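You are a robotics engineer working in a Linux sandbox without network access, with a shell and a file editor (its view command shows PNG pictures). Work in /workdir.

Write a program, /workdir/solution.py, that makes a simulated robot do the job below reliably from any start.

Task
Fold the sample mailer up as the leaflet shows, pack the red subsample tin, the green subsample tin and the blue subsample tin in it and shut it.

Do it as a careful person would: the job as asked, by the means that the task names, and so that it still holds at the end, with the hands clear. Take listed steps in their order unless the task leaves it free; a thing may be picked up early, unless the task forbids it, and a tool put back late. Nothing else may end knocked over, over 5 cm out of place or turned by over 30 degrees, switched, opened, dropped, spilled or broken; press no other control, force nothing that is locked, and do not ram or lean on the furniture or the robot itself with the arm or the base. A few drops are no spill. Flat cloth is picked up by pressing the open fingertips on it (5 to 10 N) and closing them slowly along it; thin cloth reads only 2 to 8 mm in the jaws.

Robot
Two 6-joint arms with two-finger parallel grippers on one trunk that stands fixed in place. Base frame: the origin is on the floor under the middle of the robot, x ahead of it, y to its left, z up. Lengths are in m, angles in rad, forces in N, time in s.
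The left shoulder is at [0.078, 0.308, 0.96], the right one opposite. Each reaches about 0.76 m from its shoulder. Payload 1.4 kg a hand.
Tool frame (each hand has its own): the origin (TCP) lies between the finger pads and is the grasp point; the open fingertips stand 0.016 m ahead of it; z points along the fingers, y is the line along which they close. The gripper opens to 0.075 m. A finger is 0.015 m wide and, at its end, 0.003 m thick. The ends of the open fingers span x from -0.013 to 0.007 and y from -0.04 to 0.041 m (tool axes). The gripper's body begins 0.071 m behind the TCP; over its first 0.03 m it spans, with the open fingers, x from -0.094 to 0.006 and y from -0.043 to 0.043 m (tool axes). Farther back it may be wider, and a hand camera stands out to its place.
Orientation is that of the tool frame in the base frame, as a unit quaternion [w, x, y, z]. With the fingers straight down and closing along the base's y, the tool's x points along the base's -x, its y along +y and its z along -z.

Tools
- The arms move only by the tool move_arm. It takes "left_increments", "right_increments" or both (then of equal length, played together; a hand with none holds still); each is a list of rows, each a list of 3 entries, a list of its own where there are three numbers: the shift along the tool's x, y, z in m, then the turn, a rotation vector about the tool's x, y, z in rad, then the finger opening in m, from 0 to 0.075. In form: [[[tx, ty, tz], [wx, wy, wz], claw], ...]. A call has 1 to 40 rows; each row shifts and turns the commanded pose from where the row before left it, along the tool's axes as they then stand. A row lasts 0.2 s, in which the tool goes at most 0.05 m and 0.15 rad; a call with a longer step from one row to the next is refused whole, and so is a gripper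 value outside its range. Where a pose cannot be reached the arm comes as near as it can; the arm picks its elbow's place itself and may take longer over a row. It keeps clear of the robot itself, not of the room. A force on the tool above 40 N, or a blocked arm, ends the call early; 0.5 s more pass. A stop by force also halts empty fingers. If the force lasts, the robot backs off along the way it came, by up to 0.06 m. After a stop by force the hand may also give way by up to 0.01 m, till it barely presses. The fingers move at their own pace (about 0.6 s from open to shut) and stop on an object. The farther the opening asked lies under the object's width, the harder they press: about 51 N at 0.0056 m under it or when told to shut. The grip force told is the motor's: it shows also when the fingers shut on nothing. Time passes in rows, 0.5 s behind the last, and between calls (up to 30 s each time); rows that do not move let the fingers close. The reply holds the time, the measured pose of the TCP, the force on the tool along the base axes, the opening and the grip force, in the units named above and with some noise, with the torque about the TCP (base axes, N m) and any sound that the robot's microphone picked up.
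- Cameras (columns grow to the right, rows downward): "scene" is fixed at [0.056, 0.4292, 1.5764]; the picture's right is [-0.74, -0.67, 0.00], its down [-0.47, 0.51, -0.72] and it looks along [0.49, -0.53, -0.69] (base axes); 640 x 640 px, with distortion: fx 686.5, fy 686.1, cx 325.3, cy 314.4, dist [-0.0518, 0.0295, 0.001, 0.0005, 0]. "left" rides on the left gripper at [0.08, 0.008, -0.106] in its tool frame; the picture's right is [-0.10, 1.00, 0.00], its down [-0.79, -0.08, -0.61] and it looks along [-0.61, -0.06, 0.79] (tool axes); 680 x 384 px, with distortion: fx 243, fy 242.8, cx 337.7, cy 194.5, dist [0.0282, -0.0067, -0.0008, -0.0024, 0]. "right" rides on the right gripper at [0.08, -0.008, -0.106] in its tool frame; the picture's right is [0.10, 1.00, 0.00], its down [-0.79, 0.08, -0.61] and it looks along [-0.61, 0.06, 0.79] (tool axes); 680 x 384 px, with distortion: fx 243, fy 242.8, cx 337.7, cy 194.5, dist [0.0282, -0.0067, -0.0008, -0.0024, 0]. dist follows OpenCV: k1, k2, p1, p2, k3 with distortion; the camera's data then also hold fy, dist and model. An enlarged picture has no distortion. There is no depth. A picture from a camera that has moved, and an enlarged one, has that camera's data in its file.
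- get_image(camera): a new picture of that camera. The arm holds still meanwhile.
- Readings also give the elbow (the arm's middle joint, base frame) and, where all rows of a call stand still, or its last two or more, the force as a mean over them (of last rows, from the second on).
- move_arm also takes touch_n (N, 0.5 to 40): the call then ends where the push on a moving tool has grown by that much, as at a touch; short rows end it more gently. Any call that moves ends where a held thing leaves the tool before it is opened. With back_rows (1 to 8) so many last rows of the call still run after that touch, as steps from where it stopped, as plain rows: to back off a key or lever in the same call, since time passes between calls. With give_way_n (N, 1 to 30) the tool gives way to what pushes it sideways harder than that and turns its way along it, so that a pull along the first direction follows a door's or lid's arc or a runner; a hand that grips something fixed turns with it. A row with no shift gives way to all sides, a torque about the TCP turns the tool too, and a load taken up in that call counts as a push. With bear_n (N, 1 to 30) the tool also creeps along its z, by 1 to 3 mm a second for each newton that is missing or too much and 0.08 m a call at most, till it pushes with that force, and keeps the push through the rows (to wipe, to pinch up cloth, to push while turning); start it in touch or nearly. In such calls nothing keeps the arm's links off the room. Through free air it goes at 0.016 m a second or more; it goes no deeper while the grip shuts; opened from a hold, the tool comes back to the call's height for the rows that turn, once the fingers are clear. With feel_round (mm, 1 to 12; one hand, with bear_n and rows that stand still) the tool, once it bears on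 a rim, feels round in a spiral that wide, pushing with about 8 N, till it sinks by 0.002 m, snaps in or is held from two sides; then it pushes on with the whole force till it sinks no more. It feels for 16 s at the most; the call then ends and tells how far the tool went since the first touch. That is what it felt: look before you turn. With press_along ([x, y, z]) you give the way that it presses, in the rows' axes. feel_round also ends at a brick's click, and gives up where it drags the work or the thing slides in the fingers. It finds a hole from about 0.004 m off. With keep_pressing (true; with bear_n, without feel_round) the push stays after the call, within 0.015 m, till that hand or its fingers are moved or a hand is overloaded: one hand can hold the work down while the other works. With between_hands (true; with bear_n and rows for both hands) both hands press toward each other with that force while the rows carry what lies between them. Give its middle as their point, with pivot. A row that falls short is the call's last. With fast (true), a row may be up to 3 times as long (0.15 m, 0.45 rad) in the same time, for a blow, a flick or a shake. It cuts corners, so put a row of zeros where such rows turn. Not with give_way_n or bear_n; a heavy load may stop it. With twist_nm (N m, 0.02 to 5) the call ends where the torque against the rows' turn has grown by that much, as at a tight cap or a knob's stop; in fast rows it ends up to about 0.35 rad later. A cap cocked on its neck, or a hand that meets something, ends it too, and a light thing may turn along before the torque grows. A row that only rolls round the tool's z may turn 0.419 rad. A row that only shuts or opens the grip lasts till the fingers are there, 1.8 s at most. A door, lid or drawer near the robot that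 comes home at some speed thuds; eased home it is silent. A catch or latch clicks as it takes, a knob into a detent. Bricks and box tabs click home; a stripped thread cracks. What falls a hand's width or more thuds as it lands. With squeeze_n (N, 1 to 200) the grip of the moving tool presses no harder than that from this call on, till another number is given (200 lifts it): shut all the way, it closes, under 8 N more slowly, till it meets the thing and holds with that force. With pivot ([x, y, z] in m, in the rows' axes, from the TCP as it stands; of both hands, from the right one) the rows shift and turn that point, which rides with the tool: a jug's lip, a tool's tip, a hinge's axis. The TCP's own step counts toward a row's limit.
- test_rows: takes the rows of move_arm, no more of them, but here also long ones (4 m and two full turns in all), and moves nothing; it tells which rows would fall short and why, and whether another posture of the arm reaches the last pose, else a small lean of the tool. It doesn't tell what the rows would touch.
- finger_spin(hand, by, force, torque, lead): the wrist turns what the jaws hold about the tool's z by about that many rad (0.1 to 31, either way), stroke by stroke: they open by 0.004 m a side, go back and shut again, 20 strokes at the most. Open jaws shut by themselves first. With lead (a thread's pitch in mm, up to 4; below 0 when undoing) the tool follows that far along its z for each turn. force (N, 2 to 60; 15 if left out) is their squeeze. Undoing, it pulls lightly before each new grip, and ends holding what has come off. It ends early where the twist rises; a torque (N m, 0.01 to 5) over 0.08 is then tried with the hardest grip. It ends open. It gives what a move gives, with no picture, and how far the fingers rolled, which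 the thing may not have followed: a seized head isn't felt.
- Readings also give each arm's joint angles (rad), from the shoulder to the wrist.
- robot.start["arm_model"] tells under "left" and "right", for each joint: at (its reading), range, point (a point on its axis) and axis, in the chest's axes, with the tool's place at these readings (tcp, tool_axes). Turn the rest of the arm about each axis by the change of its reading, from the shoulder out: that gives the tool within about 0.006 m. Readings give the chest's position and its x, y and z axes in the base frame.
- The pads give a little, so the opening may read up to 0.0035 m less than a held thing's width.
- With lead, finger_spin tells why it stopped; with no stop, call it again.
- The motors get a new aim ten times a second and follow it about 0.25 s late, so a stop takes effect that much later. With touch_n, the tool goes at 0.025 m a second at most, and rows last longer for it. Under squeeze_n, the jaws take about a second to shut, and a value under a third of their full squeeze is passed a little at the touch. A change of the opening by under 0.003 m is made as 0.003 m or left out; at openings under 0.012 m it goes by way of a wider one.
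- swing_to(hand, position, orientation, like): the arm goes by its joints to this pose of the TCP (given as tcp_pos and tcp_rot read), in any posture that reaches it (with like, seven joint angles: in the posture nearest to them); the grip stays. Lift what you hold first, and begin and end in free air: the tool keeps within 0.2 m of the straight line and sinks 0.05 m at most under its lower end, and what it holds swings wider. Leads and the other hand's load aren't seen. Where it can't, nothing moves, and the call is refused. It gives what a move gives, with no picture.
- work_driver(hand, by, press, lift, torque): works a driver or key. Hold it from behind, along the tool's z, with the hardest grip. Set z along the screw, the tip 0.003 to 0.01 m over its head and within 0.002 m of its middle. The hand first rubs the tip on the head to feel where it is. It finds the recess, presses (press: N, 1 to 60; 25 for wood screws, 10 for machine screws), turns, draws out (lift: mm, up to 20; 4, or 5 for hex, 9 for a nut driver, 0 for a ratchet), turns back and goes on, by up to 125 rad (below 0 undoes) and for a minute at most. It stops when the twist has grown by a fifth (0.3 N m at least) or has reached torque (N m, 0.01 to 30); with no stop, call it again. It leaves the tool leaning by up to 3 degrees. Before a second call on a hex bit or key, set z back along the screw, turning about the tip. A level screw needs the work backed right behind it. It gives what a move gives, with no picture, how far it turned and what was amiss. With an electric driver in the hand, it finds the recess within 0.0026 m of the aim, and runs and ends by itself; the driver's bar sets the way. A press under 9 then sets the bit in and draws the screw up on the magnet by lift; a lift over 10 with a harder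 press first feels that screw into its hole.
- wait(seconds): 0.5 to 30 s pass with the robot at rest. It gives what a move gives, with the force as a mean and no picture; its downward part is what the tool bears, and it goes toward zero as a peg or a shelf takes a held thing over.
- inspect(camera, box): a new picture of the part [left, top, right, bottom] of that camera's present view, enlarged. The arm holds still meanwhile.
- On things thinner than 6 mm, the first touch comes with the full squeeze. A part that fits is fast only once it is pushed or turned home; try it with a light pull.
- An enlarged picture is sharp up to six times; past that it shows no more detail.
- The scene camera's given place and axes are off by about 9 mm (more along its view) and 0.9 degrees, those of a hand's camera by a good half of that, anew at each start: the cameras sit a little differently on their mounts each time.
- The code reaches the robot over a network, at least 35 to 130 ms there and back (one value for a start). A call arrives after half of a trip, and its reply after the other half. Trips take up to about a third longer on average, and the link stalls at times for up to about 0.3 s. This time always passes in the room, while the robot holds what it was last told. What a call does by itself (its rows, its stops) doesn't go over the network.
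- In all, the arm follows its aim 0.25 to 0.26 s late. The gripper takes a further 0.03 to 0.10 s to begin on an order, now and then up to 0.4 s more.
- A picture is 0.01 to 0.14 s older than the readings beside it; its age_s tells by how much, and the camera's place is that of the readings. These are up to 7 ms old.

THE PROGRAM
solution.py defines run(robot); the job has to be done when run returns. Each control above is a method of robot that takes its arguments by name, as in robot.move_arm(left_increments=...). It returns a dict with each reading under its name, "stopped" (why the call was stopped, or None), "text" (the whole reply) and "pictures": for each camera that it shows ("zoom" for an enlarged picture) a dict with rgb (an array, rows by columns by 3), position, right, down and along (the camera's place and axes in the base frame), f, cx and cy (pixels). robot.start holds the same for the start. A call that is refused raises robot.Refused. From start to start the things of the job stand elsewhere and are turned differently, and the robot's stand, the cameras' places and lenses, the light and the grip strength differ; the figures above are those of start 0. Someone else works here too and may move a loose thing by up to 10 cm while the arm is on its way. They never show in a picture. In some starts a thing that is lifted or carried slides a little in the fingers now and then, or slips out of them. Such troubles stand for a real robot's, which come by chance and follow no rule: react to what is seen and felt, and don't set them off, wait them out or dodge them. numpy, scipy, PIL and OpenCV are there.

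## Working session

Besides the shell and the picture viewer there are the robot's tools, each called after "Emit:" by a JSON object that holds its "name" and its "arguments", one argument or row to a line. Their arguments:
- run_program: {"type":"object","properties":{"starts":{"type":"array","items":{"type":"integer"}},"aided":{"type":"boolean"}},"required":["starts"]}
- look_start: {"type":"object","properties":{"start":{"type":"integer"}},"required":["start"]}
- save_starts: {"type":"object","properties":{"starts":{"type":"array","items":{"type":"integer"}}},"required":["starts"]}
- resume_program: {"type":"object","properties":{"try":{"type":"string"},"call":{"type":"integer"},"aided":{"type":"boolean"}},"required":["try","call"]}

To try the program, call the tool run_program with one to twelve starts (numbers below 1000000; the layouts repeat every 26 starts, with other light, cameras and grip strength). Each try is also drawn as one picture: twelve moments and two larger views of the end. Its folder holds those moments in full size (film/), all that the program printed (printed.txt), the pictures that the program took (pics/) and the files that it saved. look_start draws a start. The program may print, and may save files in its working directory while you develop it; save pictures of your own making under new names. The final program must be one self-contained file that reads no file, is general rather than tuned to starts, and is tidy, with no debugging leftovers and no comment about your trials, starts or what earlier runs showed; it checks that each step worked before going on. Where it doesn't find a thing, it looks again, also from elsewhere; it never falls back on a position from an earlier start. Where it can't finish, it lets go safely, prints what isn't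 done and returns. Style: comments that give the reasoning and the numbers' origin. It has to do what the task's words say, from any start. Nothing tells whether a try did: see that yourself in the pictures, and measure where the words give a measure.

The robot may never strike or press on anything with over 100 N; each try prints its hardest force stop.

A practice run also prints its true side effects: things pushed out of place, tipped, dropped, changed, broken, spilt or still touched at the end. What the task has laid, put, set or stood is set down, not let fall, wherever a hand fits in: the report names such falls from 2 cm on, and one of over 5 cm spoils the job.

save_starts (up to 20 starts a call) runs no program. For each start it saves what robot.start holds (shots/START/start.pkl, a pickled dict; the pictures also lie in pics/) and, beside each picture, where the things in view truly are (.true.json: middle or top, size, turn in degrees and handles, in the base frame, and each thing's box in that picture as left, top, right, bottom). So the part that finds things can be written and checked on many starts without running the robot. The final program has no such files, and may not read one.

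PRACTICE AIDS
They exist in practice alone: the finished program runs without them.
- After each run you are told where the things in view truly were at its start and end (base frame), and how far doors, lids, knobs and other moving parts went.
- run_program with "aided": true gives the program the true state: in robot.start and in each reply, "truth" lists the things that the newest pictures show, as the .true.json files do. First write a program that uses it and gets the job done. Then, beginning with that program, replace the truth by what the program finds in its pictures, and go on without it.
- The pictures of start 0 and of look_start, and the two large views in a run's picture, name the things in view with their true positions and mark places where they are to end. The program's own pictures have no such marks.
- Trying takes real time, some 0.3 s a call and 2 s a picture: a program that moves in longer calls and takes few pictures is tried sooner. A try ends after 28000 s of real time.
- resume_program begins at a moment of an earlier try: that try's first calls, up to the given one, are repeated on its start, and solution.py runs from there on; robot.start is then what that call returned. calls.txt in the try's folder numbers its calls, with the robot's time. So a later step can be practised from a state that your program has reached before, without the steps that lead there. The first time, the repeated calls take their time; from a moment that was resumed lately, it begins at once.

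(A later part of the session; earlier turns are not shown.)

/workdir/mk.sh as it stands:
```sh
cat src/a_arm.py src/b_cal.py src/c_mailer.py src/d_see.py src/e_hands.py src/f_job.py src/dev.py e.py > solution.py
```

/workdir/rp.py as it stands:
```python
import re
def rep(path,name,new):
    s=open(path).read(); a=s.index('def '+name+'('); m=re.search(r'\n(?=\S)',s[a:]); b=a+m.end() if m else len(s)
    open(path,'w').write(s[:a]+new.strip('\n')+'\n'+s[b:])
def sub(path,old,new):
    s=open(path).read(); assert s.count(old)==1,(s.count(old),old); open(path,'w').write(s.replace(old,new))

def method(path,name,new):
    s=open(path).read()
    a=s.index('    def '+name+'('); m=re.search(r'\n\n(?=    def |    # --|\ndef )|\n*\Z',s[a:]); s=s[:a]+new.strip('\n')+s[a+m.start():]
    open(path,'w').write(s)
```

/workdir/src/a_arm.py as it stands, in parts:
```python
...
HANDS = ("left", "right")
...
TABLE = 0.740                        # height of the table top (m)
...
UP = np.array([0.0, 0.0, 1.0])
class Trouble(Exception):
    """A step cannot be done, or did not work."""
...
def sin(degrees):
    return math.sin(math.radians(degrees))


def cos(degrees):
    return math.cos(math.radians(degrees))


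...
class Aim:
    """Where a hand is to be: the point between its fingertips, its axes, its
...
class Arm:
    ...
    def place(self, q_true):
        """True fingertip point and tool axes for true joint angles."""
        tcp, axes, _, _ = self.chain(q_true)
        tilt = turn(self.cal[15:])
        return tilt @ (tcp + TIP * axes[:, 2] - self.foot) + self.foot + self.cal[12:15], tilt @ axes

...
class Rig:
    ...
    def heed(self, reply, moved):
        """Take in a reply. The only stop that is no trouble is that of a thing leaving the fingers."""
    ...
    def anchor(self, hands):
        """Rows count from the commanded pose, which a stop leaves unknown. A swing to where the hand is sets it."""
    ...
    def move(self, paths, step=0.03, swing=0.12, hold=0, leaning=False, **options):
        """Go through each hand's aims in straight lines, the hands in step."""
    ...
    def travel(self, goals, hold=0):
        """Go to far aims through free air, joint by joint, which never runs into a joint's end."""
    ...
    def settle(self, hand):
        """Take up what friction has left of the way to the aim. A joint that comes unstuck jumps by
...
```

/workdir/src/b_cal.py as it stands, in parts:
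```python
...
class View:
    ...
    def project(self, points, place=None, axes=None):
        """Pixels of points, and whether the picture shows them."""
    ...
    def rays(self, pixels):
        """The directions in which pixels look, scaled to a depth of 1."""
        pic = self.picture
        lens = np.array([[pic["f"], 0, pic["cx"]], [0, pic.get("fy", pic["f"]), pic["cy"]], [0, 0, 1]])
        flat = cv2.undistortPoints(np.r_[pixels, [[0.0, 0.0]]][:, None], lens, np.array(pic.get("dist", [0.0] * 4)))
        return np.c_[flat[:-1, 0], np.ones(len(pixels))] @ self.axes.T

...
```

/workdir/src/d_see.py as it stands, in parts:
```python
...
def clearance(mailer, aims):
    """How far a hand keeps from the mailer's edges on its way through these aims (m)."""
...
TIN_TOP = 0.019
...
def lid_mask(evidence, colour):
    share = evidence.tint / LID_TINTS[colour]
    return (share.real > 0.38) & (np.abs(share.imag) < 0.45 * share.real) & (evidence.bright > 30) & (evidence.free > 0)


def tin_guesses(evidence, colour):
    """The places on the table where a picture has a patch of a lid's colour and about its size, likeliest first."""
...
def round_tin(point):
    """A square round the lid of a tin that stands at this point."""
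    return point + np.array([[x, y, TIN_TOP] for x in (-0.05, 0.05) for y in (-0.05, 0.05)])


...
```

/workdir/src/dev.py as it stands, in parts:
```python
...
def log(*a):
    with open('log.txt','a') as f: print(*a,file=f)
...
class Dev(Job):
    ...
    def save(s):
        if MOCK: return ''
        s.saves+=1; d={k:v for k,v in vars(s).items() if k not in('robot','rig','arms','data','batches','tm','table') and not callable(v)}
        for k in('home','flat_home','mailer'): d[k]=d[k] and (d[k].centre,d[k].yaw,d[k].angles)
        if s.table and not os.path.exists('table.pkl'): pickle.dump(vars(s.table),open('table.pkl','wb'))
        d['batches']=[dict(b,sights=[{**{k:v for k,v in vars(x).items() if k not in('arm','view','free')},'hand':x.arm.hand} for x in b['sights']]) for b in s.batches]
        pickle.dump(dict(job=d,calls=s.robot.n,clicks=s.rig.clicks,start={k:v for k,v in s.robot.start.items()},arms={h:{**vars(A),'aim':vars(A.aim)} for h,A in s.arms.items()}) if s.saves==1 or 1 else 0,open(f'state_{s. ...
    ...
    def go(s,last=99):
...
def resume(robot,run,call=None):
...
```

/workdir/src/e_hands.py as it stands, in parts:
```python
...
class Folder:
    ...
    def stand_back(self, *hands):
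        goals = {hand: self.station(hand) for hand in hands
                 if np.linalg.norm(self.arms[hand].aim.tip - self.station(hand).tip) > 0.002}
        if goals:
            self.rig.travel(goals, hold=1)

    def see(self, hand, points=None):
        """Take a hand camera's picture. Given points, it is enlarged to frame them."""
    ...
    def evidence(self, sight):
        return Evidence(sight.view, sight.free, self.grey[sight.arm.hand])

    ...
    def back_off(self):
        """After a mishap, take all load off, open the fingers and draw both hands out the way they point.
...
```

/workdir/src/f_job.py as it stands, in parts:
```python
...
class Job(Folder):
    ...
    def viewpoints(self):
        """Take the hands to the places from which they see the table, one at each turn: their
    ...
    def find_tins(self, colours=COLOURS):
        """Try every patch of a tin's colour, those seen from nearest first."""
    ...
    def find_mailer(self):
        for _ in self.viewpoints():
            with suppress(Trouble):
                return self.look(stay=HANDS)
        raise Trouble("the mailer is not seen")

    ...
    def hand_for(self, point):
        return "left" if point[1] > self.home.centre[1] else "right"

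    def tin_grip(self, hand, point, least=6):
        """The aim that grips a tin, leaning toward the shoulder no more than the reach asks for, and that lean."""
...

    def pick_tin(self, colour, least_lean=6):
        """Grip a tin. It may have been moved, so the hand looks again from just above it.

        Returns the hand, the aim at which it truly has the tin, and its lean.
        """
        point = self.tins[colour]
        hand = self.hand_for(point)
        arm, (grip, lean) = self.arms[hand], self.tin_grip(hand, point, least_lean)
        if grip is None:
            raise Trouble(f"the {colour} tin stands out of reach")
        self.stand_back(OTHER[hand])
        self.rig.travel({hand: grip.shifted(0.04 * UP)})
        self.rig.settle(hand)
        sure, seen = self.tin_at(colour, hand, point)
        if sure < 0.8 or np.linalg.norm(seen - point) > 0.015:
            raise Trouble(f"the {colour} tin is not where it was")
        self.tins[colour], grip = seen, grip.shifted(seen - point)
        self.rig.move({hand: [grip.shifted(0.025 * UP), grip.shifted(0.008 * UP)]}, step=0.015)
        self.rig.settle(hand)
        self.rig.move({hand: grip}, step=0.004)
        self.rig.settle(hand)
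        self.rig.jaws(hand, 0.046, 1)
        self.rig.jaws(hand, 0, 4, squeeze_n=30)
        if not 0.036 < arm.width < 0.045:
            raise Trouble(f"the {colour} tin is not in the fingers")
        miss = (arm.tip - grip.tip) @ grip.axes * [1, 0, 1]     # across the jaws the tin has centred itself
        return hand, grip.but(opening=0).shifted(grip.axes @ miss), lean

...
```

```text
truly, at the start (base frame, m): sample mailer middle [0.466, -0.072, 0.741], turned -98.0 degrees; subsample tin middle [0.501, 0.233, 0.749], turned 121.0 degrees; sample mailer inside top [0.47, -0.072, 0.743], turned -98.0 degrees; subsample tin middle [0.524, 0.308, 0.749], turned -115.0 degrees; subsample tin middle [0.641, -0.327, 0.749], turned -10.0 degrees; sample mailer left front ear middle [0.403, 0.051, 0.741], turned to -0.0 degrees (shut 90.0, open 0.0); sample mailer left wall top middle [0.487, 0.082, 0.741], turned to -0.0 degrees (shut 90.0, open 0.0); sample mailer left inner wall middle [0.492, 0.113, 0.741], turned to -0.0 degrees (shut 90.0, open 0.0); sample mailer left outer wall middle [0.483, 0.05, 0.741], turned to -0.0 degrees (shut 90.0, open 0.0); sample mailer front wall middle [0.387, -0.061, 0.741], turned to 0.0 degrees (shut 90.0, open 0.0); sample mailer left back ear middle [0.56, 0.029, 0.741], turned to 0.0 degrees (shut 90.0, open 0.0); sample mailer right inner wall middle [0.441, -0.256, 0.741], turned to -0.0 degrees (shut 90.0, open 0.0); sample mailer right front ear middle [0.373, -0.172, 0.741], turned to -0.0 degrees (shut 90.0, open 0.0); sample mailer back wall middle [0.546, -0.082, 0.741], turned to -0.0 degrees (shut 90.0, open 0.0); sample mailer right wall top middle [0.445, -0.225, 0.741], turned to -0.0 degrees (shut 90.0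, open 0.0); sample mailer right outer wall middle [0.45, -0.193, 0.741], turned to -0.0 degrees (shut 90.0, open 0.0)
truly, at the end (base frame, m): sample mailer middle [0.416, -0.039, 0.741], turned -96.0 degrees; subsample tin middle [0.412, -0.039, 0.752], turned 36.0 degrees; sample mailer inside top [0.42, -0.039, 0.743], turned -96.0 degrees; subsample tin middle [0.416, 0.008, 0.752], turned 150.0 degrees; subsample tin middle [0.409, -0.089, 0.752], turned 79.0 degrees; sample mailer right wall top middle [0.407, -0.129, 0.799], turned to 93.7 degrees (shut 90.0, open 0.0); sample mailer right front ear middle [0.378, -0.126, 0.769], turned to 89.4 degrees (shut 90.0, open 0.0); sample mailer right outer wall middle [0.407, -0.132, 0.771], turned to 89.5 degrees (shut 90.0, open 0.0); sample mailer left wall top middle [0.425, 0.051, 0.799], turned to 93.6 degrees (shut 90.0, open 0.0); sample mailer right inner wall middle [0.408, -0.125, 0.771], turned to 85.6 degrees (shut 90.0, open 0.0); sample mailer right lid wing middle [0.41, -0.119, 0.776], turned to 95.3 degrees (shut 90.0, open 0.0); sample mailer left front ear middle [0.396, 0.054, 0.769], turned to 89.4 degrees (shut 90.0, open 0.0); sample mailer left outer wall middle [0.425, 0.054, 0.771], turned to 89.5 degrees (shut 90.0, open 0.0); sample mailer left inner wall middle [0.425, 0.047, 0.771], turned to 85.7 degrees (shut 90.0, open 0.0); sample mailer left lid wing middle [0.425, 0.041, 0.776], turned to 95.5 degrees (shut 90.0, open 0.0); sample mailer lid middle [0.417, -0.039, 0.797], turned to 91.5 degrees (shut 90.0, open 0.0)
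truly, parts that move: sample mailer left front ear turns from 90 (shut) to 0 (open) degrees: -0 at the start, -0 to 142.5 on the way, 89.4 at the end; sample mailer left wall top turns from 90 (shut) to 0 (open) degrees: -0 at the start, -0.8 to 94.9 on the way, 93.6 at the end; sample mailer left inner wall turns from 90 (shut) to 0 (open) degrees: -0 at the start, -0 to 104.6 on the way, 85.7 at the end; sample mailer left outer wall turns from 90 (shut) to 0 (open) degrees: -0 at the start, -0.2 to 90.5 on the way, 89.5 at the end; sample mailer front wall turns from 90 (shut) to 0 (open) degrees: 0 at the start, 0 to 103.7 on the way, 89.3 at the end; sample mailer left back ear turns from 90 (shut) to 0 (open) degrees: 0 at the start, -74.9 to 135.8 on the way, 89.5 at the end; sample mailer right inner wall turns from 90 (shut) to 0 (open) degrees: -0 at the start, -0 to 111.1 on the way, 85.6 at the end; sample mailer right front ear turns from 90 (shut) to 0 (open) degrees: -0 at the start, -0 to 140.2 on the way, 89.4 at the end
Could not crease the front wall yet: .
Could not fold the left back ear in yet: .
Could not pack the blue tin yet: .

start 212: the program ran to its end; ended at 1480 s after 844 calls; force stops 0; side effects: none; picture: runs/156_start212/film.png
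truly, at the start (base frame, m): sample mailer middle [0.371, -0.073, 0.741], turned -80.0 degrees; subsample tin middle [0.492, 0.24, 0.749], turned 175.0 degrees; sample mailer inside top [0.375, -0.073, 0.743], turned -80.0 degrees; subsample tin middle [0.472, 0.141, 0.749], turned 151.0 degrees; subsample tin middle [0.467, -0.323, 0.749], turned -48.0 degrees; sample mailer left inner wall middle [0.338, 0.11, 0.741], turned to -0.0 degrees (shut 90.0, open 0.0); sample mailer left wall top middle [0.344, 0.079, 0.741], turned to -0.0 degrees (shut 90.0, open 0.0); sample mailer front wall middle [0.292, -0.088, 0.741], turned to 0.0 degrees (shut 90.0, open 0.0); sample mailer left outer wall middle [0.35, 0.047, 0.741], turned to -0.0 degrees (shut 90.0, open 0.0); sample mailer left front ear middle [0.274, 0.023, 0.741], turned to -0.0 degrees (shut 90.0, open 0.0); sample mailer right front ear middle [0.313, -0.198, 0.741], turned to -0.0 degrees (shut 90.0, open 0.0); sample mailer left back ear middle [0.429, 0.051, 0.741], turned to 0.0 degrees (shut 90.0, open 0.0); sample mailer right outer wall middle [0.393, -0.194, 0.741], turned to -0.0 degrees (shut 90.0, open 0.0); sample mailer right wall top middle [0.399, -0.226, 0.741], turned to -0.0 degrees (shut 90.0, open 0.0); sample mailer back wall middle [0.451, -0.059, 0.741], turned to -0.0 degrees (shut 90.0, open 0.0); sample mailer right inner wall middle [0.404, -0.257, 0.741], turned to -0.0 degrees (shut 90.0, open 0.0)
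truly, at the end (base frame, m): sample mailer middle [0.412, -0.033, 0.741], turned -94.0 degrees; subsample tin middle [0.412, -0.034, 0.752], turned 90.0 degrees; sample mailer inside top [0.416, -0.033, 0.743], turned -94.0 degrees; subsample tin middle [0.413, 0.014, 0.752], turned 78.0 degrees; subsample tin middle [0.405, -0.081, 0.752], turned 38.0 degrees; sample mailer right wall top middle [0.405, -0.123, 0.799], turned to 93.7 degrees (shut 90.0, open 0.0); sample mailer left wall top middle [0.418, 0.057, 0.799], turned to 93.7 degrees (shut 90.0, open 0.0); sample mailer right front ear middle [0.376, -0.121, 0.769], turned to 89.4 degrees (shut 90.0, open 0.0); sample mailer right outer wall middle [0.405, -0.126, 0.771], turned to 89.5 degrees (shut 90.0, open 0.0); sample mailer left front ear middle [0.389, 0.059, 0.769], turned to 89.4 degrees (shut 90.0, open 0.0); sample mailer right inner wall middle [0.406, -0.119, 0.771], turned to 85.6 degrees (shut 90.0, open 0.0); sample mailer right lid wing middle [0.407, -0.113, 0.776], turned to 94.7 degrees (shut 90.0, open 0.0); sample mailer left outer wall middle [0.418, 0.06, 0.771], turned to 89.5 degrees (shut 90.0, open 0.0); sample mailer left inner wall middle [0.418, 0.053, 0.771], turned to 85.6 degrees (shut 90.0, open 0.0); sample mailer left lid wing middle [0.419, 0.047, 0.776], turned to 94.0 degrees (shut 90.0, open 0.0); sample mailer lid middle [0.412, -0.033, 0.797], turned to 91.5 degrees (shut 90.0, open 0.0)
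truly, parts that move: sample mailer left inner wall turns from 90 (shut) to 0 (open) degrees: -0 at the start, -0 to 111.7 on the way, 85.6 at the end; sample mailer left wall top turns from 90 (shut) to 0 (open) degrees: -0 at the start, -1 to 98.1 on the way, 93.7 at the end; sample mailer front wall turns from 90 (shut) to 0 (open) degrees: 0 at the start, 0 to 101.8 on the way, 89.3 at the end; sample mailer left outer wall turns from 90 (shut) to 0 (open) degrees: -0 at the start, -0.1 to 90.6 on the way, 89.5 at the end; sample mailer left front ear turns from 90 (shut) to 0 (open) degrees: -0 at the start, -0 to 138.3 on the way, 89.4 at the end; sample mailer right front ear turns from 90 (shut) to 0 (open) degrees: -0 at the start, -0 to 140.8 on the way, 89.4 at the end; sample mailer left back ear turns from 90 (shut) to 0 (open) degrees: 0 at the start, -72.6 to 137.6 on the way, 89.5 at the end; sample mailer right outer wall turns from 90 (shut) to 0 (open) degrees: -0 at the start, -0.1 to 90.5 on the way, 89.5 at the end
Could not raise the back wall yet: .
Could not fold the right front ear in yet: .
Could not roll the right inner wall down till it clicks yet: .
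```

```bash
cd /workdir && grep -c INJECT runs/156_*/log.txt | paste -s | sed 's/runs.156_start//g; s/.log.txt//g'; sed -n '/pack the red/,$p' runs/156_start200/log.txt | cut -c1-150; grep -h "STOP\|TROUBLE" runs/156_*/log.txt | grep -v inject | cut -c1-130
```

```text
200:4	201:7	203:6	204:6	205:9	206:6	207:2	208:2	209:2	210:2	211:2	212:3
672 pack the red tin
   grip L6 tip0,0 w40.9
   688 M-1,0,-0    
   703 M-3,0,-0    
   no red 706 0.19
   no red 707 0.53
   tins(7) r[0 3] g[0 0] b[-1  1] @[-1 -1]
710 pack the green tin
   grip L6 tip0,0 w40.6
   720 M-1,-0,-0    
  STOP 721 row 6 (left hand): the held thing left the to
   swing 722 l [0 0 0] 0.8
   swing 723 r [0 0 0] 0.8
  TROUBLE 723 a tin slipped out of the fingers 0.0129 0.0199 pack/set_in/carry
   729 M-2,0,-0    
   no red 732 0.20
   no red 733 0.54
   tins(7) r[ 2 -1] g[10  9] b[1 0] @[0 1]
736 pack the green tin
   grip L6 tip0,0 w40.6
   750 M-2,1,-0    
   767 M-3,0,-0    
   no red 770 0.20
   no red 771 0.52
   tins(7) r[0 0] g[0 2] b[ 0 -1] @[0 1] @[-50   0]
774 pack the blue tin
   no blue 776 0.17
  TROUBLE 776 the blue tin is not where it was 0.0196 0.072 pack/set_in/pick_tin/pick_tin
   782 M-3,-0,-0    
   no red 785 0.21
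   no red 786 0.57
   tins(7) r[-2  0] g[0 0] b[ 63 -58] @[0 0] @[-50   1]
789 pack the blue tin
   grip L6 tip0,0 w40.6
   798 M-4,0,-0    
  STOP 799 row 6 (right hand): the held thing left the t
   swing 800 l [0 0 0] 0.8
   swing 801 r [0 0 0] 0.8
  TROUBLE 801 a tin slipped out of the fingers 0.0196 0.0067 pack/set_in/carry
   807 M-2,-0,-0    
   no red 810 0.15
   no red 811 0.58
   no blue 814 0.24
   no blue 818 0.23
   no blue 822 0.42
   no red 835 0.16
   no red 836 0.55
   no blue 839 0.23
   no blue 843 0.23
   no blue 847 0.43
   no red 860 0.17
   no red 861 0.55
   no blue 864 0.23
   no blue 868 0.23
   no blue 872 0.44
GIVEN UP the blue tin is not seen
MB 749 calls 875 pics 236 time 1389 real 1211
  STOP 721 row 6 (left hand): the held thing left the to
  TROUBLE 723 a tin slipped out of the fingers 0.0129 0.0199 pack/set_in/carry
  TROUBLE 776 the blue tin is not where it was 0.0196 0.072 pack/set_in/pick_tin/pick_tin
  STOP 799 row 6 (right hand): the held thing left the t
  TROUBLE 801 a tin slipped out of the fingers 0.0196 0.0067 pack/set_in/carry
  STOP 608 row 1 (left hand): the held thing left the to
  STOP 674 row 1 (right hand): the held thing left the t
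  STOP 680 row 4 (right hand): the held thing left the t
  STOP 331 row 2 (left hand): the arm was blocked; the c
  TROUBLE 333 stopped in row 2 (left hand): the arm was blo raise_back/_logged/move/send/faulty/heed
  STOP 532 row 1 (left hand): the held thing left the to
  STOP 49 row 4 (left hand): the held thing left the to
  TROUBLE 51 a tin slipped out of the fingers 0.0 0.0199 put_aside/carry
  STOP 775 row 1 (right hand): the held thing left the t
  TROUBLE 828 the red tin is not where it was 0.0721 0.0199 pack/set_in/pick_tin/pick_tin
  STOP 1079 row 1 (right hand): the held thing left the t
  STOP 509 row 1 (right hand): the held thing left the t
  TROUBLE 651 the green tin is not where it was 0.0716 0.02 pack/set_in/pick_tin/pick_tin
  STOP 882 row 1 (right hand): the held thing left the t
  STOP 159 row 1 (left hand): force at 40 N (the reading
  TROUBLE 161 stopped in row 1 (left hand): the force on th crack_back/press_down/_settled/settle/send/faulty/heed
  STOP 549 row 1 (right hand): the held thing left the t
  STOP 501 row 1 (right hand): the held thing left the t
  STOP 482 row 1 (right hand): the held thing left the t
  STOP 512 row 2 (right hand): the held thing left the t
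  STOP 513 stopped (right hand): the held thing left the
  STOP 640 row 18 (right hand): the held thing left the 
  TROUBLE 642 a tin slipped out of the fingers 0.0204 0.0063 pack/set_in/carry
  STOP 803 row 1 (right hand): the held thing left the t
  STOP 465 row 1 (left hand): the held thing left the to
  STOP 466 stopped (left hand): the held thing left the 
  STOP 561 row 1 (right hand): the held thing left the t
```

View /workdir/runs/156_start200/film.png

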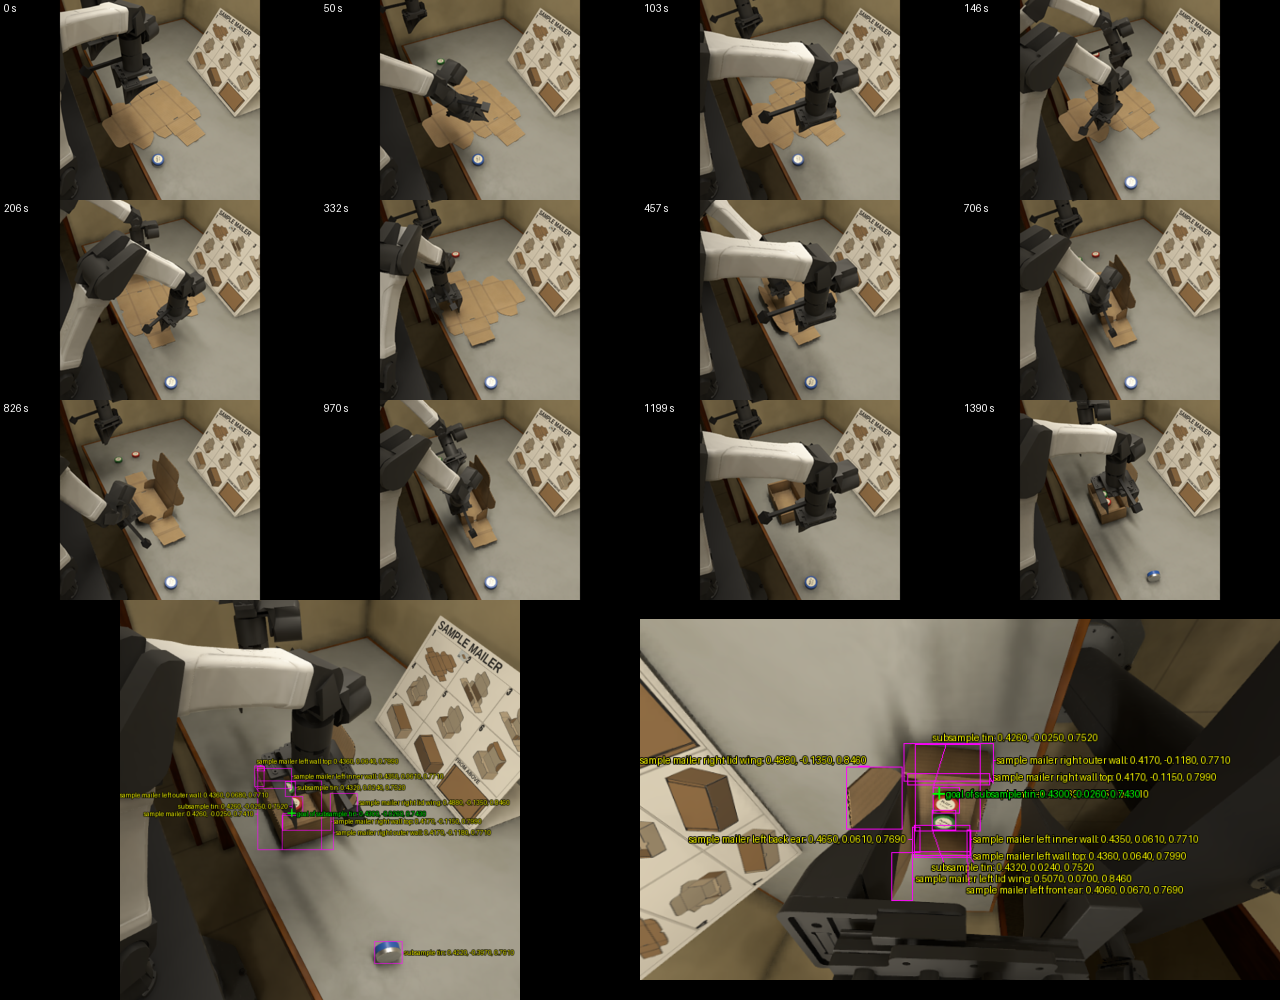

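```bash
cd /workdir && echo slips $(grep -h "a tin slipped" runs/1[2-5][0-9]_*/log.txt | wc -l) in $(grep -l "pack the blue" runs/1[2-5][0-9]_*/log.txt | wc -l) runs; grep -h -B4 "a tin slipped" runs/1[2-5][0-9]_*/log.txt | grep STOP | awk '{print $3,$4}' | sort | uniq -c | paste -s; sed -n '/^class Evidence/,/^class Fit/p' src/d_see.py | head -90; sed -n '/^COLOURS/,$p' src/d_see.py
```

```text
slips 15 in 91 runs
      1 row 1	      1 row 14	      1 row 18	      1 row 20	      1 row 4	      1 row 5	      5 row 6	      2 row 7	      1 row 8	      1 row 9	      1 stopped (left
class Evidence:
    """What a picture says of where there is card and where edges run."""

    def __init__(self, view, free, grey):
        self.view, self.free, rgb = view, free, view.colours()
        smooth = cv2.GaussianBlur(rgb, (0, 0), 1.6)
        self.tint, self.bright = tints(rgb) - grey, rgb.max(2)
        tint, bright = tints(smooth) - grey, smooth[..., 1]
        # By this measure card is 0.09 to 0.2 browner than the table; floor and walls 0.04, the table's rim 0.3.
        brown = tint.real - 0.3 * tint.imag
        exposed = np.clip(np.minimum(bright - 12, 252 - smooth[..., 0]) / 25, 0, 1)
        self.card = np.clip(np.minimum(brown - 0.055, 0.24 - brown) / 0.025, -1, 1) * exposed * self.free
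        row, column = np.nonzero(self.card[3::7, 3::7])
        self.rays, self.ray_card = view.rays(7 * np.c_[column, row] + 3), self.card[3::7, 3::7][row, column]
        # Slopes of brightness and of redness, as shares of the steepest slope nearby.
        slopes = np.dstack([cv2.Sobel(image, cv2.CV_32F, *order, scale=1 / 8) for image in (
            np.log(cv2.GaussianBlur(rgb.mean(2), (0, 0), 0.8) + 10), 2 * tint.real * bright / (bright + 25))
            for order in ((1, 0), (0, 1))])
        steep = np.linalg.norm(slopes, axis=2)
        self.slopes = slopes / (cv2.dilate(steep, np.ones((7, 7))) + 0.012 + 2 * np.median(steep))[..., None]

    def at(self, points, *images):
        """Whether points show, clear of the hands, and the images' values there (else 0)."""
        pixels, shown = self.view.project(points)
        column, row = np.moveaxis((pixels + 0.5) * shown[..., None], -1, 0).astype(int)
        shown &= self.free[row, column] > 0
        return [shown] + [image[row, column] * shown for image in images]

    def edges(self, shape, eye, offsets):
        """The edge points that the picture shows, with their normals in it and their weights; and
        for offsets along the normals, how many pixels those are and how clear an edge runs there."""
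        pixels, shown = self.view.project(shape.points, eye)
        index = np.flatnonzero(shown & (shape.weights > 0))
        index = index[self.free[tuple(pixels[index, ::-1].astype(int).T)] > 0]
        rays = shape.points[index] - eye
        through, heights = shape.across(eye, rays)
        beyond = (shape.normals @ rays.T - heights[:, None]) * np.sign(heights)[:, None] > 0.0005
        index = index[~(through & beyond).any(0)]
        points, pixels = shape.points[index], pixels[index].astype(np.float32)
        along = (10 * (self.view.project(points + 0.1 * shape.along[index], eye)[0] - pixels)).astype(np.float32)
        length = np.linalg.norm(along, axis=1) + 1e-3
        normal = np.c_[along[:, 1], -along[:, 0]] / length[:, None]
        # What is near the camera shows a millimetre's error as more pixels.
        scale = np.maximum(1, self.view.picture["f"] / 1500 / np.linalg.norm(points - eye, axis=1))
        shifts = np.outer(offsets, scale).astype(np.float32)
        where = pixels + shifts[..., None] * normal
        slopes = (cv2.remap(self.slopes, where[..., 0], where[..., 1], cv2.INTER_LINEAR) if len(index)
                  else where[..., [0] * 4])
        clear = np.hypot((slopes[..., :2] * normal).sum(2), (slopes[..., 2:] * normal).sum(2))
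        # Edges that fall on the same line of the picture share their weight.
        crowd = 1
        for way in (along / length[:, None] ** 2, normal / (shifts[-1] + 1.5)[:, None]):
            crowd = crowd * np.maximum(0, 1 - np.abs(pixels @ way.T - (pixels * way).sum(1)))
        weights = shape.weights[index] * np.minimum(length / 8, 1) / crowd.sum(1)
        return index, normal, weights, shifts, clear * (1 - 0.3 * (offsets / offsets[-1])[:, None] ** 2)

    def score(self, shape, eye, reach):
        _, _, weights, _, clear = self.edges(shape, eye, np.linspace(-reach, reach, 5))
        return 0.15 * self.ray_card @ shape.across(eye, self.rays)[0].any(0) + 2.2 * weights @ (clear.max(0) - 0.35)


# Turning a panel while the next one out keeps its bearing.
COUPLES = [("back", "lid"), ("lid", "tuck")] + [(f"{hand} {a}", f"{hand} {b}") for hand in HANDS
                                               for a, b in (("outer", "top"), ("outer", "inner"), ("top", "inner"))]


class Fit:
COLOURS = tuple(LID_TINTS)


def lid_mask(evidence, colour):
    share = evidence.tint / LID_TINTS[colour]
    return (share.real > 0.38) & (np.abs(share.imag) < 0.45 * share.real) & (evidence.bright > 30) & (evidence.free > 0)


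def tin_guesses(evidence, colour):
    """The places on the table where a picture has a patch of a lid's colour and about its size, likeliest first."""
    view, guesses = evidence.view, []
    mask = cv2.morphologyEx(lid_mask(evidence, colour).astype(np.uint8), cv2.MORPH_CLOSE, np.ones((3, 3)))
    for outline in cv2.findContours(mask, cv2.RETR_EXTERNAL, cv2.CHAIN_APPROX_NONE)[0]:
        middle, sides, _ = cv2.minAreaRect(outline)
        ray = view.rays(np.array([middle]))[0]
        depth = (TABLE + 0.015 - view.place[2]) / min(ray[2], -1e-3)
        x, y, _ = view.place + depth * ray
        length, width = np.array([max(sides), min(sides)]) * depth / view.picture["f"]
        if 0.2 < x < 0.9 and -0.7 < y < 0.6 and 0.02 < length < 0.085 and width > 0.006:
            guesses.append((abs(length - 0.046), x, y))
    return [np.array([x, y, TABLE]) for _, x, y in sorted(guesses)]


def round_tin(point):
    """A square round the lid of a tin that stands at this point."""
    return point + np.array([[x, y, TIN_TOP] for x in (-0.05, 0.05) for y in (-0.05, 0.05)])


def tin_near(evidence, colour, guess):
    """Where within 35 mm of a guess a coloured ring lies round a plain label, and how plainly (up to 1)."""
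    steps = np.arange(-56, 57) / 1000
    points = grid(guess[0] + steps, guess[1] + steps, guess[2] - TABLE + TIN_TOP)
    shown, lid = evidence.at(points, lid_mask(evidence, colour))
    radius = np.hypot(*np.mgrid[-21:22, -21:22])

    def share(image, region):
        return cv2.matchTemplate(image.astype(np.float32), (region / region.sum()).astype(np.float32), cv2.TM_CCORR)

    ring, label = (radius > 15.5) & (radius < 21), radius < 14.5
    plain = (share(lid, ring) - 1.5 * share(lid, label)) / np.maximum(share(shown, ring), 0.7)
    best = np.unravel_index(plain.argmax(), plain.shape)
    return guess + np.r_[np.array(best) - 35, 0] / 1000, plain.max()
```

```bash
cd /workdir && python3 - <<'E'
import glob
from PIL import Image,ImageDraw
fs=sorted(glob.glob('runs/156_start200/pics/*.png'),key=lambda p:int(p.split('/')[-1].split('_')[0]))[-15:]
fs=[fs[i] for i in (1,4,6,7,9,10)]
W=500;H=W*384//680
M=Image.new('RGB',(2*W,3*H))
for k,f in enumerate(fs):
    im=Image.open(f).convert('RGB').resize((W,H)); ImageDraw.Draw(im).text((4,4),f.split('/')[-1],fill=(255,255,0)); M.paste(im,((k%2)*W,(k//2)*H))
M.save('v/m.png')
E
```

```text
(no output)
```

View /workdir/v/m.png

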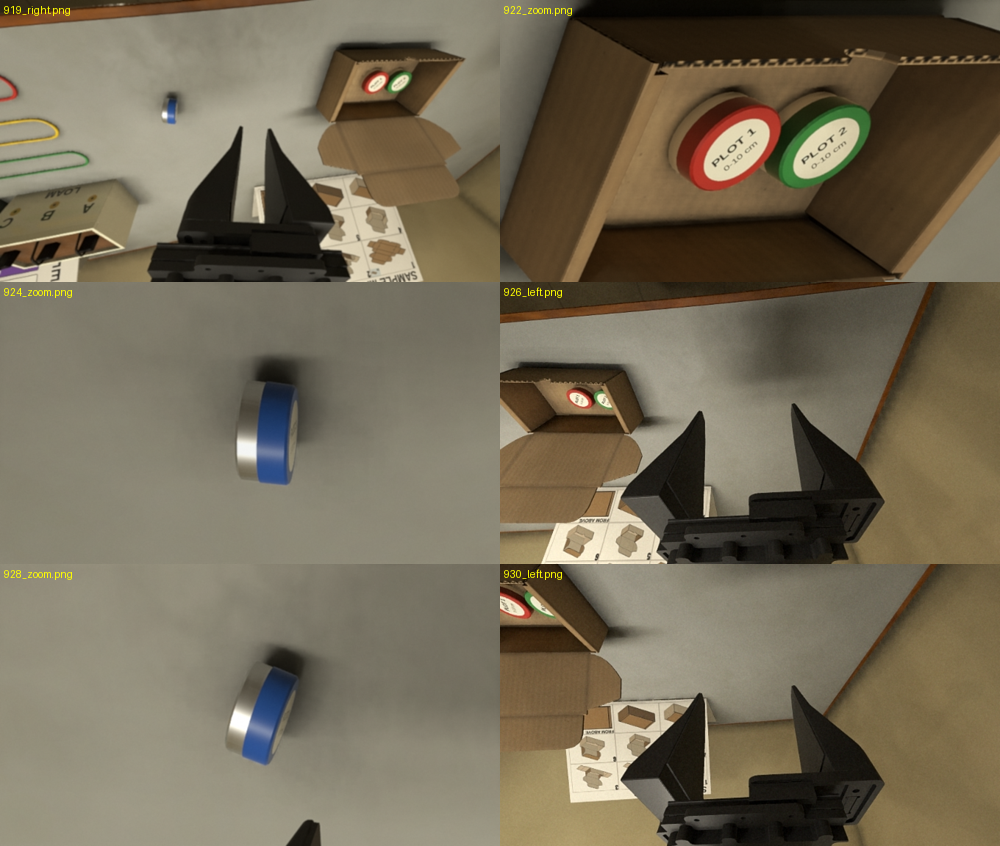

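```bash
cd /workdir && for f in $(grep -l "a tin slipped" runs/1[0-5][0-9]_*/log.txt); do echo "== $f"; grep -A9 -B3 "a tin slipped" $f | grep "STOP\|tins(\|slipped" | sed 's/(.* hand): the held.*//; s/a tin slipped out of the fingers//' | cut -c1-110; done 2>/dev/null | head -70; sed -n '/^class View/,/^class Sight/p' src/b_cal.py | head -60; grep -n "LID_TINTS\b\|TIN_TOP =" src/*.py | head -4
```

```text
== runs/121_start36/log.txt
  STOP 47 row 5 
  TROUBLE 47  put_aside/carry
   tins(4) r[11 39]
   tins(4) r[ 0 -3]
   tins(4) g[11 -4]
  STOP 535 row 8 
  TROUBLE 535  pack/carry
   tins(4) r[ 14 -82]
   tins(3) r[-1 -4]
  STOP 597 row 14 
  TROUBLE 597  pack/carry
   tins(4) g[-195   -4]
   tins(4) g[-53  16]
   tins(3) g[-1 -9]
== runs/121_start42/log.txt
   tins(4) r[-4 -2]
  STOP 58 row 7 
  TROUBLE 58  put_aside/carry
   tins(4) g[  -5 -102]
   tins(4) g[-15   8]
  STOP 98 row 1 
== runs/123_start52/log.txt
  STOP 498 row 1 
  TROUBLE 498  0.0079 0.0199 pack/carry
   tins(3) r[ 0 -2]
   tins(3) g[2 1]
== runs/128_start40/log.txt
  STOP 53 row 6 
  TROUBLE 53  0.0 0.0199 put_aside/carry
   tins(8) r[-24   0] g[-5 -4] b[ 1 -1]
   tins(5) g[ 6 -1]
== runs/141_start108/log.txt
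  STOP 52 stopped 
  TROUBLE 53  0.0 0.02 put_aside/carry
   tins(5) r[ 87 -22] g[-3  1] b[-5  5]
   tins(4) g[5 0]
   tins(5) b[3 1]
  STOP 606 row 20 
  TROUBLE 608  0.0 0.02 pack/set_in/carry
   tins(6) r[1 1] g[ -77 -151] b[ 2 -3] @[1 2]
   tins(6) r[0 0] g[-2  3] b[0 2] @[2 1] @[-48  -2]
== runs/148_start147/log.txt
  STOP 645 row 9 
  TROUBLE 647  0.0 0.0199 pack/set_in/carry
   tins(7) r[0 1] g[-93 -73] b[1 1] @[ 3 -2]
== runs/148_start148/log.txt
  STOP 50 row 6 
  TROUBLE 52  0.0 0.02 put_aside/carry
   tins(8) r[42 67] g[ 0 -1] b[ 1 -1]
   tins(5) r[1 2]
== runs/151_start160/log.txt
  STOP 574 row 7 
  TROUBLE 576  0.0 0.0199 pack/set_in/carry
   tins(9) r[  9 -15] g[0 2] b[-1  4]
   tins(9) r[3 2] g[-1  0] b[0 1] @[-1  2]
== runs/156_start200/log.txt
  STOP 721 row 6 
  TROUBLE 723  0.0129 0.0199 pack/set_in/carry
   tins(7) r[ 2 -1] g[10  9] b[1 0] @[0 1]
  STOP 799 row 6 
  TROUBLE 801  0.0196 0.0067 pack/set_in/carry
== runs/156_start205/log.txt
  STOP 49 row 4 
  TROUBLE 51  0.0 0.0199 put_aside/carry
   tins(5) r[-1  0] g[10 14] b[ 0 -1]
   tins(4) g[-2 -1]
   tins(4) b[-3  0]
== runs/156_start211/log.txt
  STOP 640 row 18 
class View:
    """A picture with its camera's place and axes (columns: right, down, along)."""

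    def __init__(self, picture):
        self.picture, self.size = picture, np.array(picture["rgb"].shape[1::-1])
        self.place = np.array(picture["position"], float)
        self.axes = Rotation.from_matrix(np.array([picture[k] for k in ("right", "down", "along")]).T).as_matrix()

    def project(self, points, place=None, axes=None):
        """Pixels of points, and whether the picture shows them."""
        pic = self.picture
        local = (points - (self.place if place is None else place)) @ (self.axes if axes is None else axes)
        depth = np.maximum(local[..., 2], 0.2 * np.linalg.norm(local, axis=-1))     # what lies behind goes far aside
        x, y = local[..., 0] / depth, local[..., 1] / depth
        if "dist" in pic:
            k1, k2, p1, p2, k3 = pic["dist"]
            r2 = np.minimum(x * x + y * y, 3)       # the lens model holds to the picture's corners only
            gain = 1 + r2 * (k1 + r2 * (k2 + r2 * k3))
            x, y = x * gain + 2 * p1 * x * y + p2 * (r2 + 2 * x * x), y * gain + p1 * (r2 + 2 * y * y) + 2 * p2 * x * y
        pixels = np.stack([pic["cx"] + pic["f"] * x, pic["cy"] + pic.get("fy", pic["f"]) * y], -1)
        return pixels, ((pixels > 3) & (pixels < self.size - 4)).all(-1)

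    def rays(self, pixels):
        """The directions in which pixels look, scaled to a depth of 1."""
        pic = self.picture
        lens = np.array([[pic["f"], 0, pic["cx"]], [0, pic.get("fy", pic["f"]), pic["cy"]], [0, 0, 1]])
        flat = cv2.undistortPoints(np.r_[pixels, [[0.0, 0.0]]][:, None], lens, np.array(pic.get("dist", [0.0] * 4)))
        return np.c_[flat[:-1, 0], np.ones(len(pixels))] @ self.axes.T

    def box_round(self, points):
        """The part of the picture, of its own shape and at least a fifth as wide, that frames these points."""
        pixels = np.clip(self.project(points.reshape(-1, 3))[0], 0, self.size)
        first, last = pixels.min(0), pixels.max(0)
        half = np.clip(((last - first) / self.size).max() + 0.04, 0.2, 0.99) * self.size / 2
        middle = np.clip((first + last) / 2, half, self.size - 1 - half)
        return np.r_[middle - half, middle + half].astype(int).tolist()

    def colours(self):
        """The picture with its grain smoothed away."""
        return cv2.GaussianBlur(self.picture["rgb"].astype(np.float32), (0, 0), 0.7)

    def sample(self, pixels):
        pixels = pixels.astype(np.float32)
        return cv2.remap(self.colours(), pixels[..., 0], pixels[..., 1], cv2.INTER_LINEAR,
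                         borderMode=cv2.BORDER_REPLICATE)


# Straight cut edges of the flat blank's right half (mm), card on their left hand.
FLAT_EDGES = [[(10.7, -109.3), (90, -109.3)],
              [(91, -107.3), (112.5, -105.7), (136.7, -91.5), (136.7, -58.5)],
              [(137, -52.7), (151.8, -52.7)], [(153, -48.5), (213.7, -46), (213.7, -10)],
              [(213.7, 10), (213.7, 46), (153, 48.5)], [(151.8, 52.7), (137, 52.7)],
              [(136.7, 58.5), (136.7, 91.5), (112.5, 105.7), (100, 106.6)],
              [(106.4, 123.6), (115.4, 132.1), (130.2, 154.2), (130.2, 185.7), (83, 201.7)],
              [(76.7, 210), (76.7, 238)], [(55, 260), (0, 260)],
              [(84, -11), (84, 11)], [(88.7, 11), (88.7, -11)]]
CARD = 0.0028       # thickness of the card (m)
USUAL_GREY = 0.04 + 0.135j      # the table's tint (see tints) in a camera with no colour cast


src/d_see.py:341:TIN_TOP = 0.019
src/d_see.py:342:LID_TINTS = {"red": 0.87 + 0.2j, "green": -0.43 + 0.48j, "blue": -0.31 - 0.5j}
src/d_see.py:343:COLOURS = tuple(LID_TINTS)
src/d_see.py:347:    share = evidence.tint / LID_TINTS[colour]
```

```bash
cd /workdir && sed -n 336,344p src/d_see.py && cat >> src/d_see.py <<'E'


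# The ways that a tin's lid may face: up, or to any side if the tin stands on its rim.
FACINGS = np.array([UP] + [[cos(way), sin(way), 0] for way in range(0, 360, 10)])


def lid_image(view, centre, facing):
    """Which pixels of a picture the lid's colour would fill: a band 11.5 mm wide and a ring round the label."""
    spokes = np.array([[cos(way), sin(way)] for way in range(0, 360, 15)]) @ np.linalg.svd([facing])[2][1:]

    def disc(along, radius):
        return view.project(centre + along * facing + radius * spokes)[0].astype(np.int32)

    top, bottom, label = disc(0.0095, 0.021), disc(-0.002, 0.021), disc(0.0095, 0.015)
    image = cv2.fillConvexPoly(np.zeros(view.size[::-1], np.uint8), cv2.convexHull(np.r_[top, bottom]), 1)
    return cv2.fillConvexPoly(image, label if (view.place - centre) @ facing > 0 else bottom, 0) > 0


def tin_poses(evidence, colour, guess):
    """For each of FACINGS, how well such a tin near the guess fits the picture (up to 1), and its middle."""
    view, seen, scores, centres = evidence.view, lid_mask(evidence, colour), [], []

    def middle(image):
        moments = cv2.moments(image.astype(np.uint8))
        ray = view.rays(np.array([[moments["m10"], moments["m01"]]]) / max(moments["m00"], 1))[0]
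        return ray * (TABLE + 0.021 - view.place[2]) / min(ray[2], -1e-3)

    for facing in FACINGS:
        centre = guess + (TIN_TOP / 2 if facing[2] else 0.021) * UP
        for _ in range(3):
            centre = centre + middle(seen) - middle(lid_image(view, centre, facing) & (evidence.free > 0))
        drawn = lid_image(view, centre, facing) & (evidence.free > 0)
        scores.append((drawn & seen).sum() / max((drawn | seen).sum(), 1))
        centres.append(centre)
    return np.array(scores), np.array(centres)
E
python3 - <<'E'
from rp import sub
sub('src/f_job.py','''    def pick_tin(self, colour, least_lean=6):''','''    def on_its_rim(self, colour):
        """The middle of a tin that stands on its rim and the way its lid faces, or None.

        One picture may show the lid edge on, so the pictures from all viewpoints vote.
        """
        fits = []
        for _ in self.viewpoints():
            for hand in HANDS:
                for guess in tin_guesses(self.evidence(self.see(hand)), colour)[:2]:
                    scores, centres = tin_poses(self.evidence(self.see(hand, round_tin(guess))), colour, guess)
                    fits += [(scores, centres)] * int(scores.max() > 0.65)
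            best = np.argmax(sum(scores for scores, _ in fits))
            if fits and best == 0:
                break
        return (np.median([centres[best] for _, centres in fits], axis=0), FACINGS[best]) if best else None

    def lay_flat(self, colour):
        """Tip a tin that has come to rest on its rim over onto its bottom. Pushed 34 mm
        above the table, it passes its balance when the finger is 4 mm beyond its middle."""
        standing = self.on_its_rim(colour)
        if standing is None:
            return
        centre, facing = standing
        hand = self.hand_for(centre)
        grip, _ = self.tin_grip(hand, centre + 0.035 * facing)
        path = grip and [Aim(centre + ahead * facing + up * UP, grip.axes, 0)
                         for ahead, up in ((0.035, 0.06), (0.035, 0.013), (-0.014, 0.013), (-0.014, 0.06))]
        if not path or clearance(self.mailer, path) < 0.004:
            raise Trouble(f"no hand gets at the {colour} tin, which stands on its rim")
        self.stand_back(*HANDS)
        self.rig.travel({hand: path[0]})
        self.rig.move({hand: path[1]}, step=0.012)
        self.rig.settle(hand)
        self.rig.move({hand: path[2]}, step=0.004)
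        self.rig.move({hand: path[3]})

    def pick_tin(self, colour, least_lean=6):''')
E
cat > e.py <<'E'
def run(robot):
    job = resume(robot, '156_start200', 789)
    job.rig.heed(robot.start, ())
    job.rig.adrift = set(HANDS); job.rig.anchor(HANDS)
    job.stage = 9
    job.back_off(); job.find_mailer()
    G = globals(); tp = tin_poses
    def logged(evidence, colour, guess):
        t = time.time(); s, c = tp(evidence, colour, guess); k = 1 + s[1:].argmax()
        log(f"   {colour} flat {s[0]:.2f} rim {s[k]:.2f} way {10*(k-1)} opp {s[1+(k+17)%36]:.2f}", np.round(c[s.argmax()], 3), f"{time.time()-t:.1f}s")
        return s, c
    G['tin_poses'] = logged
    log('red', job.on_its_rim('red'))
    job.lay_flat('blue')
    job.lay_flat('blue')
    job.find_tins()
    job.go(9)
E
sh mk.sh; grep -n "def clearance" -A22 src/c_mailer.py src/d_see.py src/b_cal.py | cut -d- -f3- | head -30
```

```text
            and bright[near].min() > max(50, 0.72 * bright[near].max())
            for shown, tint, bright in self.layers)


# A tin is 42 mm wide and 19 high. Its lid has this tint against the table, round a white label 30 mm wide.
TIN_TOP = 0.019
LID_TINTS = {"red": 0.87 + 0.2j, "green": -0.43 + 0.48j, "blue": -0.31 - 0.5j}
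COLOURS = tuple(LID_TINTS)

src/d_see.py:66:def clearance(mailer, aims):
    """How far a hand keeps from the mailer's edges on its way through these aims (m)."""
    points, gaps = Shape(mailer).points, []
    for aim in (a.toward(b, share) for a, b in zip(aims, aims[1:]) for share in np.linspace(0, 1, 10)):
        local = (points - aim.tip) @ aim.axes
        gaps += [np.linalg.norm(local - np.clip(local, part.min(0), part.max(0)), axis=1).min()
                 for part in hand_parts(aim.opening)]
    return min(gaps)


def tints(rgb):
    """Redness and, as its imaginary part, yellowness: log ratios of the channels, which shade leaves nearly alone."""
    return -np.diff(np.log(rgb + 2), axis=-1) @ np.array([1, 1j], np.complex64)


def grid(xs, ys, z=0.0):
    """Points over the table, z above it."""
    return np.stack(np.broadcast_arrays(np.array(xs)[:, None], np.array(ys), TABLE + z), -1)


def table_tint(views):
    """How a camera renders the grey table. In the table's middle it and the card are the commonest tints."""
    colours = []
```

Emit:
{"name": "resume_program", "arguments": {
  "try": "156_start200",
  "call": 801,
  "aided": true
}}

```text
start 200: the program crashed; ended at 1386 s after 64 calls; force stops 0; side effects: subsample tin was let fall 3 cm into its place; picture: runs/157_start200/film.png
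truly, at the start (base frame, m): sample mailer middle [0.488, -0.065, 0.741], turned 98.0 degrees; subsample tin middle [0.449, 0.197, 0.749], turned -142.0 degrees; sample mailer inside top [0.484, -0.066, 0.743], turned 98.0 degrees; subsample tin middle [0.431, 0.301, 0.749], turned -116.0 degrees; subsample tin middle [0.348, -0.286, 0.749], turned 64.0 degrees; sample mailer lid middle [0.33, -0.086, 0.741], turned to -0.0 degrees (shut 90.0, open 0.0); sample mailer tuck flap middle [0.255, -0.096, 0.741], turned to -0.0 degrees (shut 90.0, open 0.0); sample mailer left lid wing middle [0.343, -0.189, 0.741], turned to 0.0 degrees (shut 90.0, open 0.0); sample mailer back wall middle [0.408, -0.076, 0.741], turned to -0.0 degrees (shut 90.0, open 0.0); sample mailer left back ear middle [0.424, -0.187, 0.741], turned to 0.0 degrees (shut 90.0, open 0.0); sample mailer right lid wing middle [0.316, 0.016, 0.741], turned to 0.0 degrees (shut 90.0, open 0.0); sample mailer right back ear middle [0.394, 0.036, 0.741], turned to 0.0 degrees (shut 90.0, open 0.0); sample mailer left outer wall middle [0.504, -0.186, 0.741], turned to -0.0 degrees (shut 90.0, open 0.0); sample mailer left wall top middle [0.508, -0.219, 0.741], turned to -0.0 degrees (shut 90.0, open 0.0); sample mailer right inner wall middle [0.463, 0.12, 0.741], turned to 0.0 degrees (shut 90.0, open 0.0); sample mailer right wall top middle [0.467, 0.088, 0.741], turned to -0.0 degrees (shut 90.0, open 0.0)
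truly, at the end (base frame, m): sample mailer middle [0.426, -0.025, 0.741], turned -96.0 degrees; subsample tin middle [0.426, -0.025, 0.752], turned 139.0 degrees; sample mailer inside top [0.43, -0.026, 0.743], turned -96.0 degrees; subsample tin middle [0.432, 0.024, 0.752], turned 136.0 degrees; subsample tin middle [0.436, -0.371, 0.749], turned -136.0 degrees; sample mailer left lid wing middle [0.507, 0.07, 0.846], turned to 0.2 degrees (shut 90.0, open 0.0); sample mailer right lid wing middle [0.488, -0.135, 0.846], turned to -5.8 degrees (shut 90.0, open 0.0); sample mailer left wall top middle [0.436, 0.064, 0.799], turned to 94.9 degrees (shut 90.0, open 0.0); sample mailer right wall top middle [0.417, -0.115, 0.799], turned to 94.8 degrees (shut 90.0, open 0.0); sample mailer left outer wall middle [0.436, 0.068, 0.771], turned to 89.5 degrees (shut 90.0, open 0.0); sample mailer right outer wall middle [0.417, -0.118, 0.771], turned to 89.5 degrees (shut 90.0, open 0.0); sample mailer left inner wall middle [0.435, 0.061, 0.771], turned to 84.4 degrees (shut 90.0, open 0.0); sample mailer left front ear middle [0.406, 0.067, 0.769], turned to 89.4 degrees (shut 90.0, open 0.0); sample mailer right inner wall middle [0.417, -0.111, 0.771], turned to 84.4 degrees (shut 90.0, open 0.0); sample mailer right front ear middle [0.388, -0.112, 0.769], turned to 89.4 degrees (shut 90.0, open 0.0); sample mailer left back ear middle [0.465, 0.061, 0.769], turned to 89.4 degrees (shut 90.0, open 0.0)
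truly, parts that move: sample mailer lid turns from 90 (shut) to 0 (open) degrees: -0 at the start, -46.8 to 6.8 on the way, -20.5 at the end; sample mailer tuck flap turns from 90 (shut) to 0 (open) degrees: -0 at the start, -0 to 0.1 on the way, -0 at the end; sample mailer left lid wing turns from 90 (shut) to 0 (open) degrees: 0 at the start, -0.1 to 0.4 on the way, 0.2 at the end; sample mailer back wall turns from 90 (shut) to 0 (open) degrees: -0 at the start, -0.1 to 160.1 on the way, 89.4 at the end; sample mailer left back ear turns from 90 (shut) to 0 (open) degrees: 0 at the start, -70.1 to 140.6 on the way, 89.4 at the end; sample mailer right lid wing turns from 90 (shut) to 0 (open) degrees: 0 at the start, -22.7 to 27.7 on the way, -5.8 at the end; sample mailer right back ear turns from 90 (shut) to 0 (open) degrees: 0 at the start, -70.1 to 137.3 on the way, 89.4 at the end; sample mailer left outer wall turns from 90 (shut) to 0 (open) degrees: -0 at the start, -1.9 to 90.5 on the way, 89.5 at the end
Traceback (most recent call last):
  File "solution.py", line 2775, in run
    job.find_tins()
    ~~~~~~~~~~~~~^^
  File "solution.py", line 2684, in find_tins
    n=s.robot.n; old=dict(s.tins); super().find_tins(colours)
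                                   ~~~~~~~~~~~~~~~~~^^^^^^^^^
  File "solution.py", line 2148, in find_tins
    raise Trouble(f"the {colour} tin is not seen")
<run_path>.Trouble: the blue tin is not seen
```

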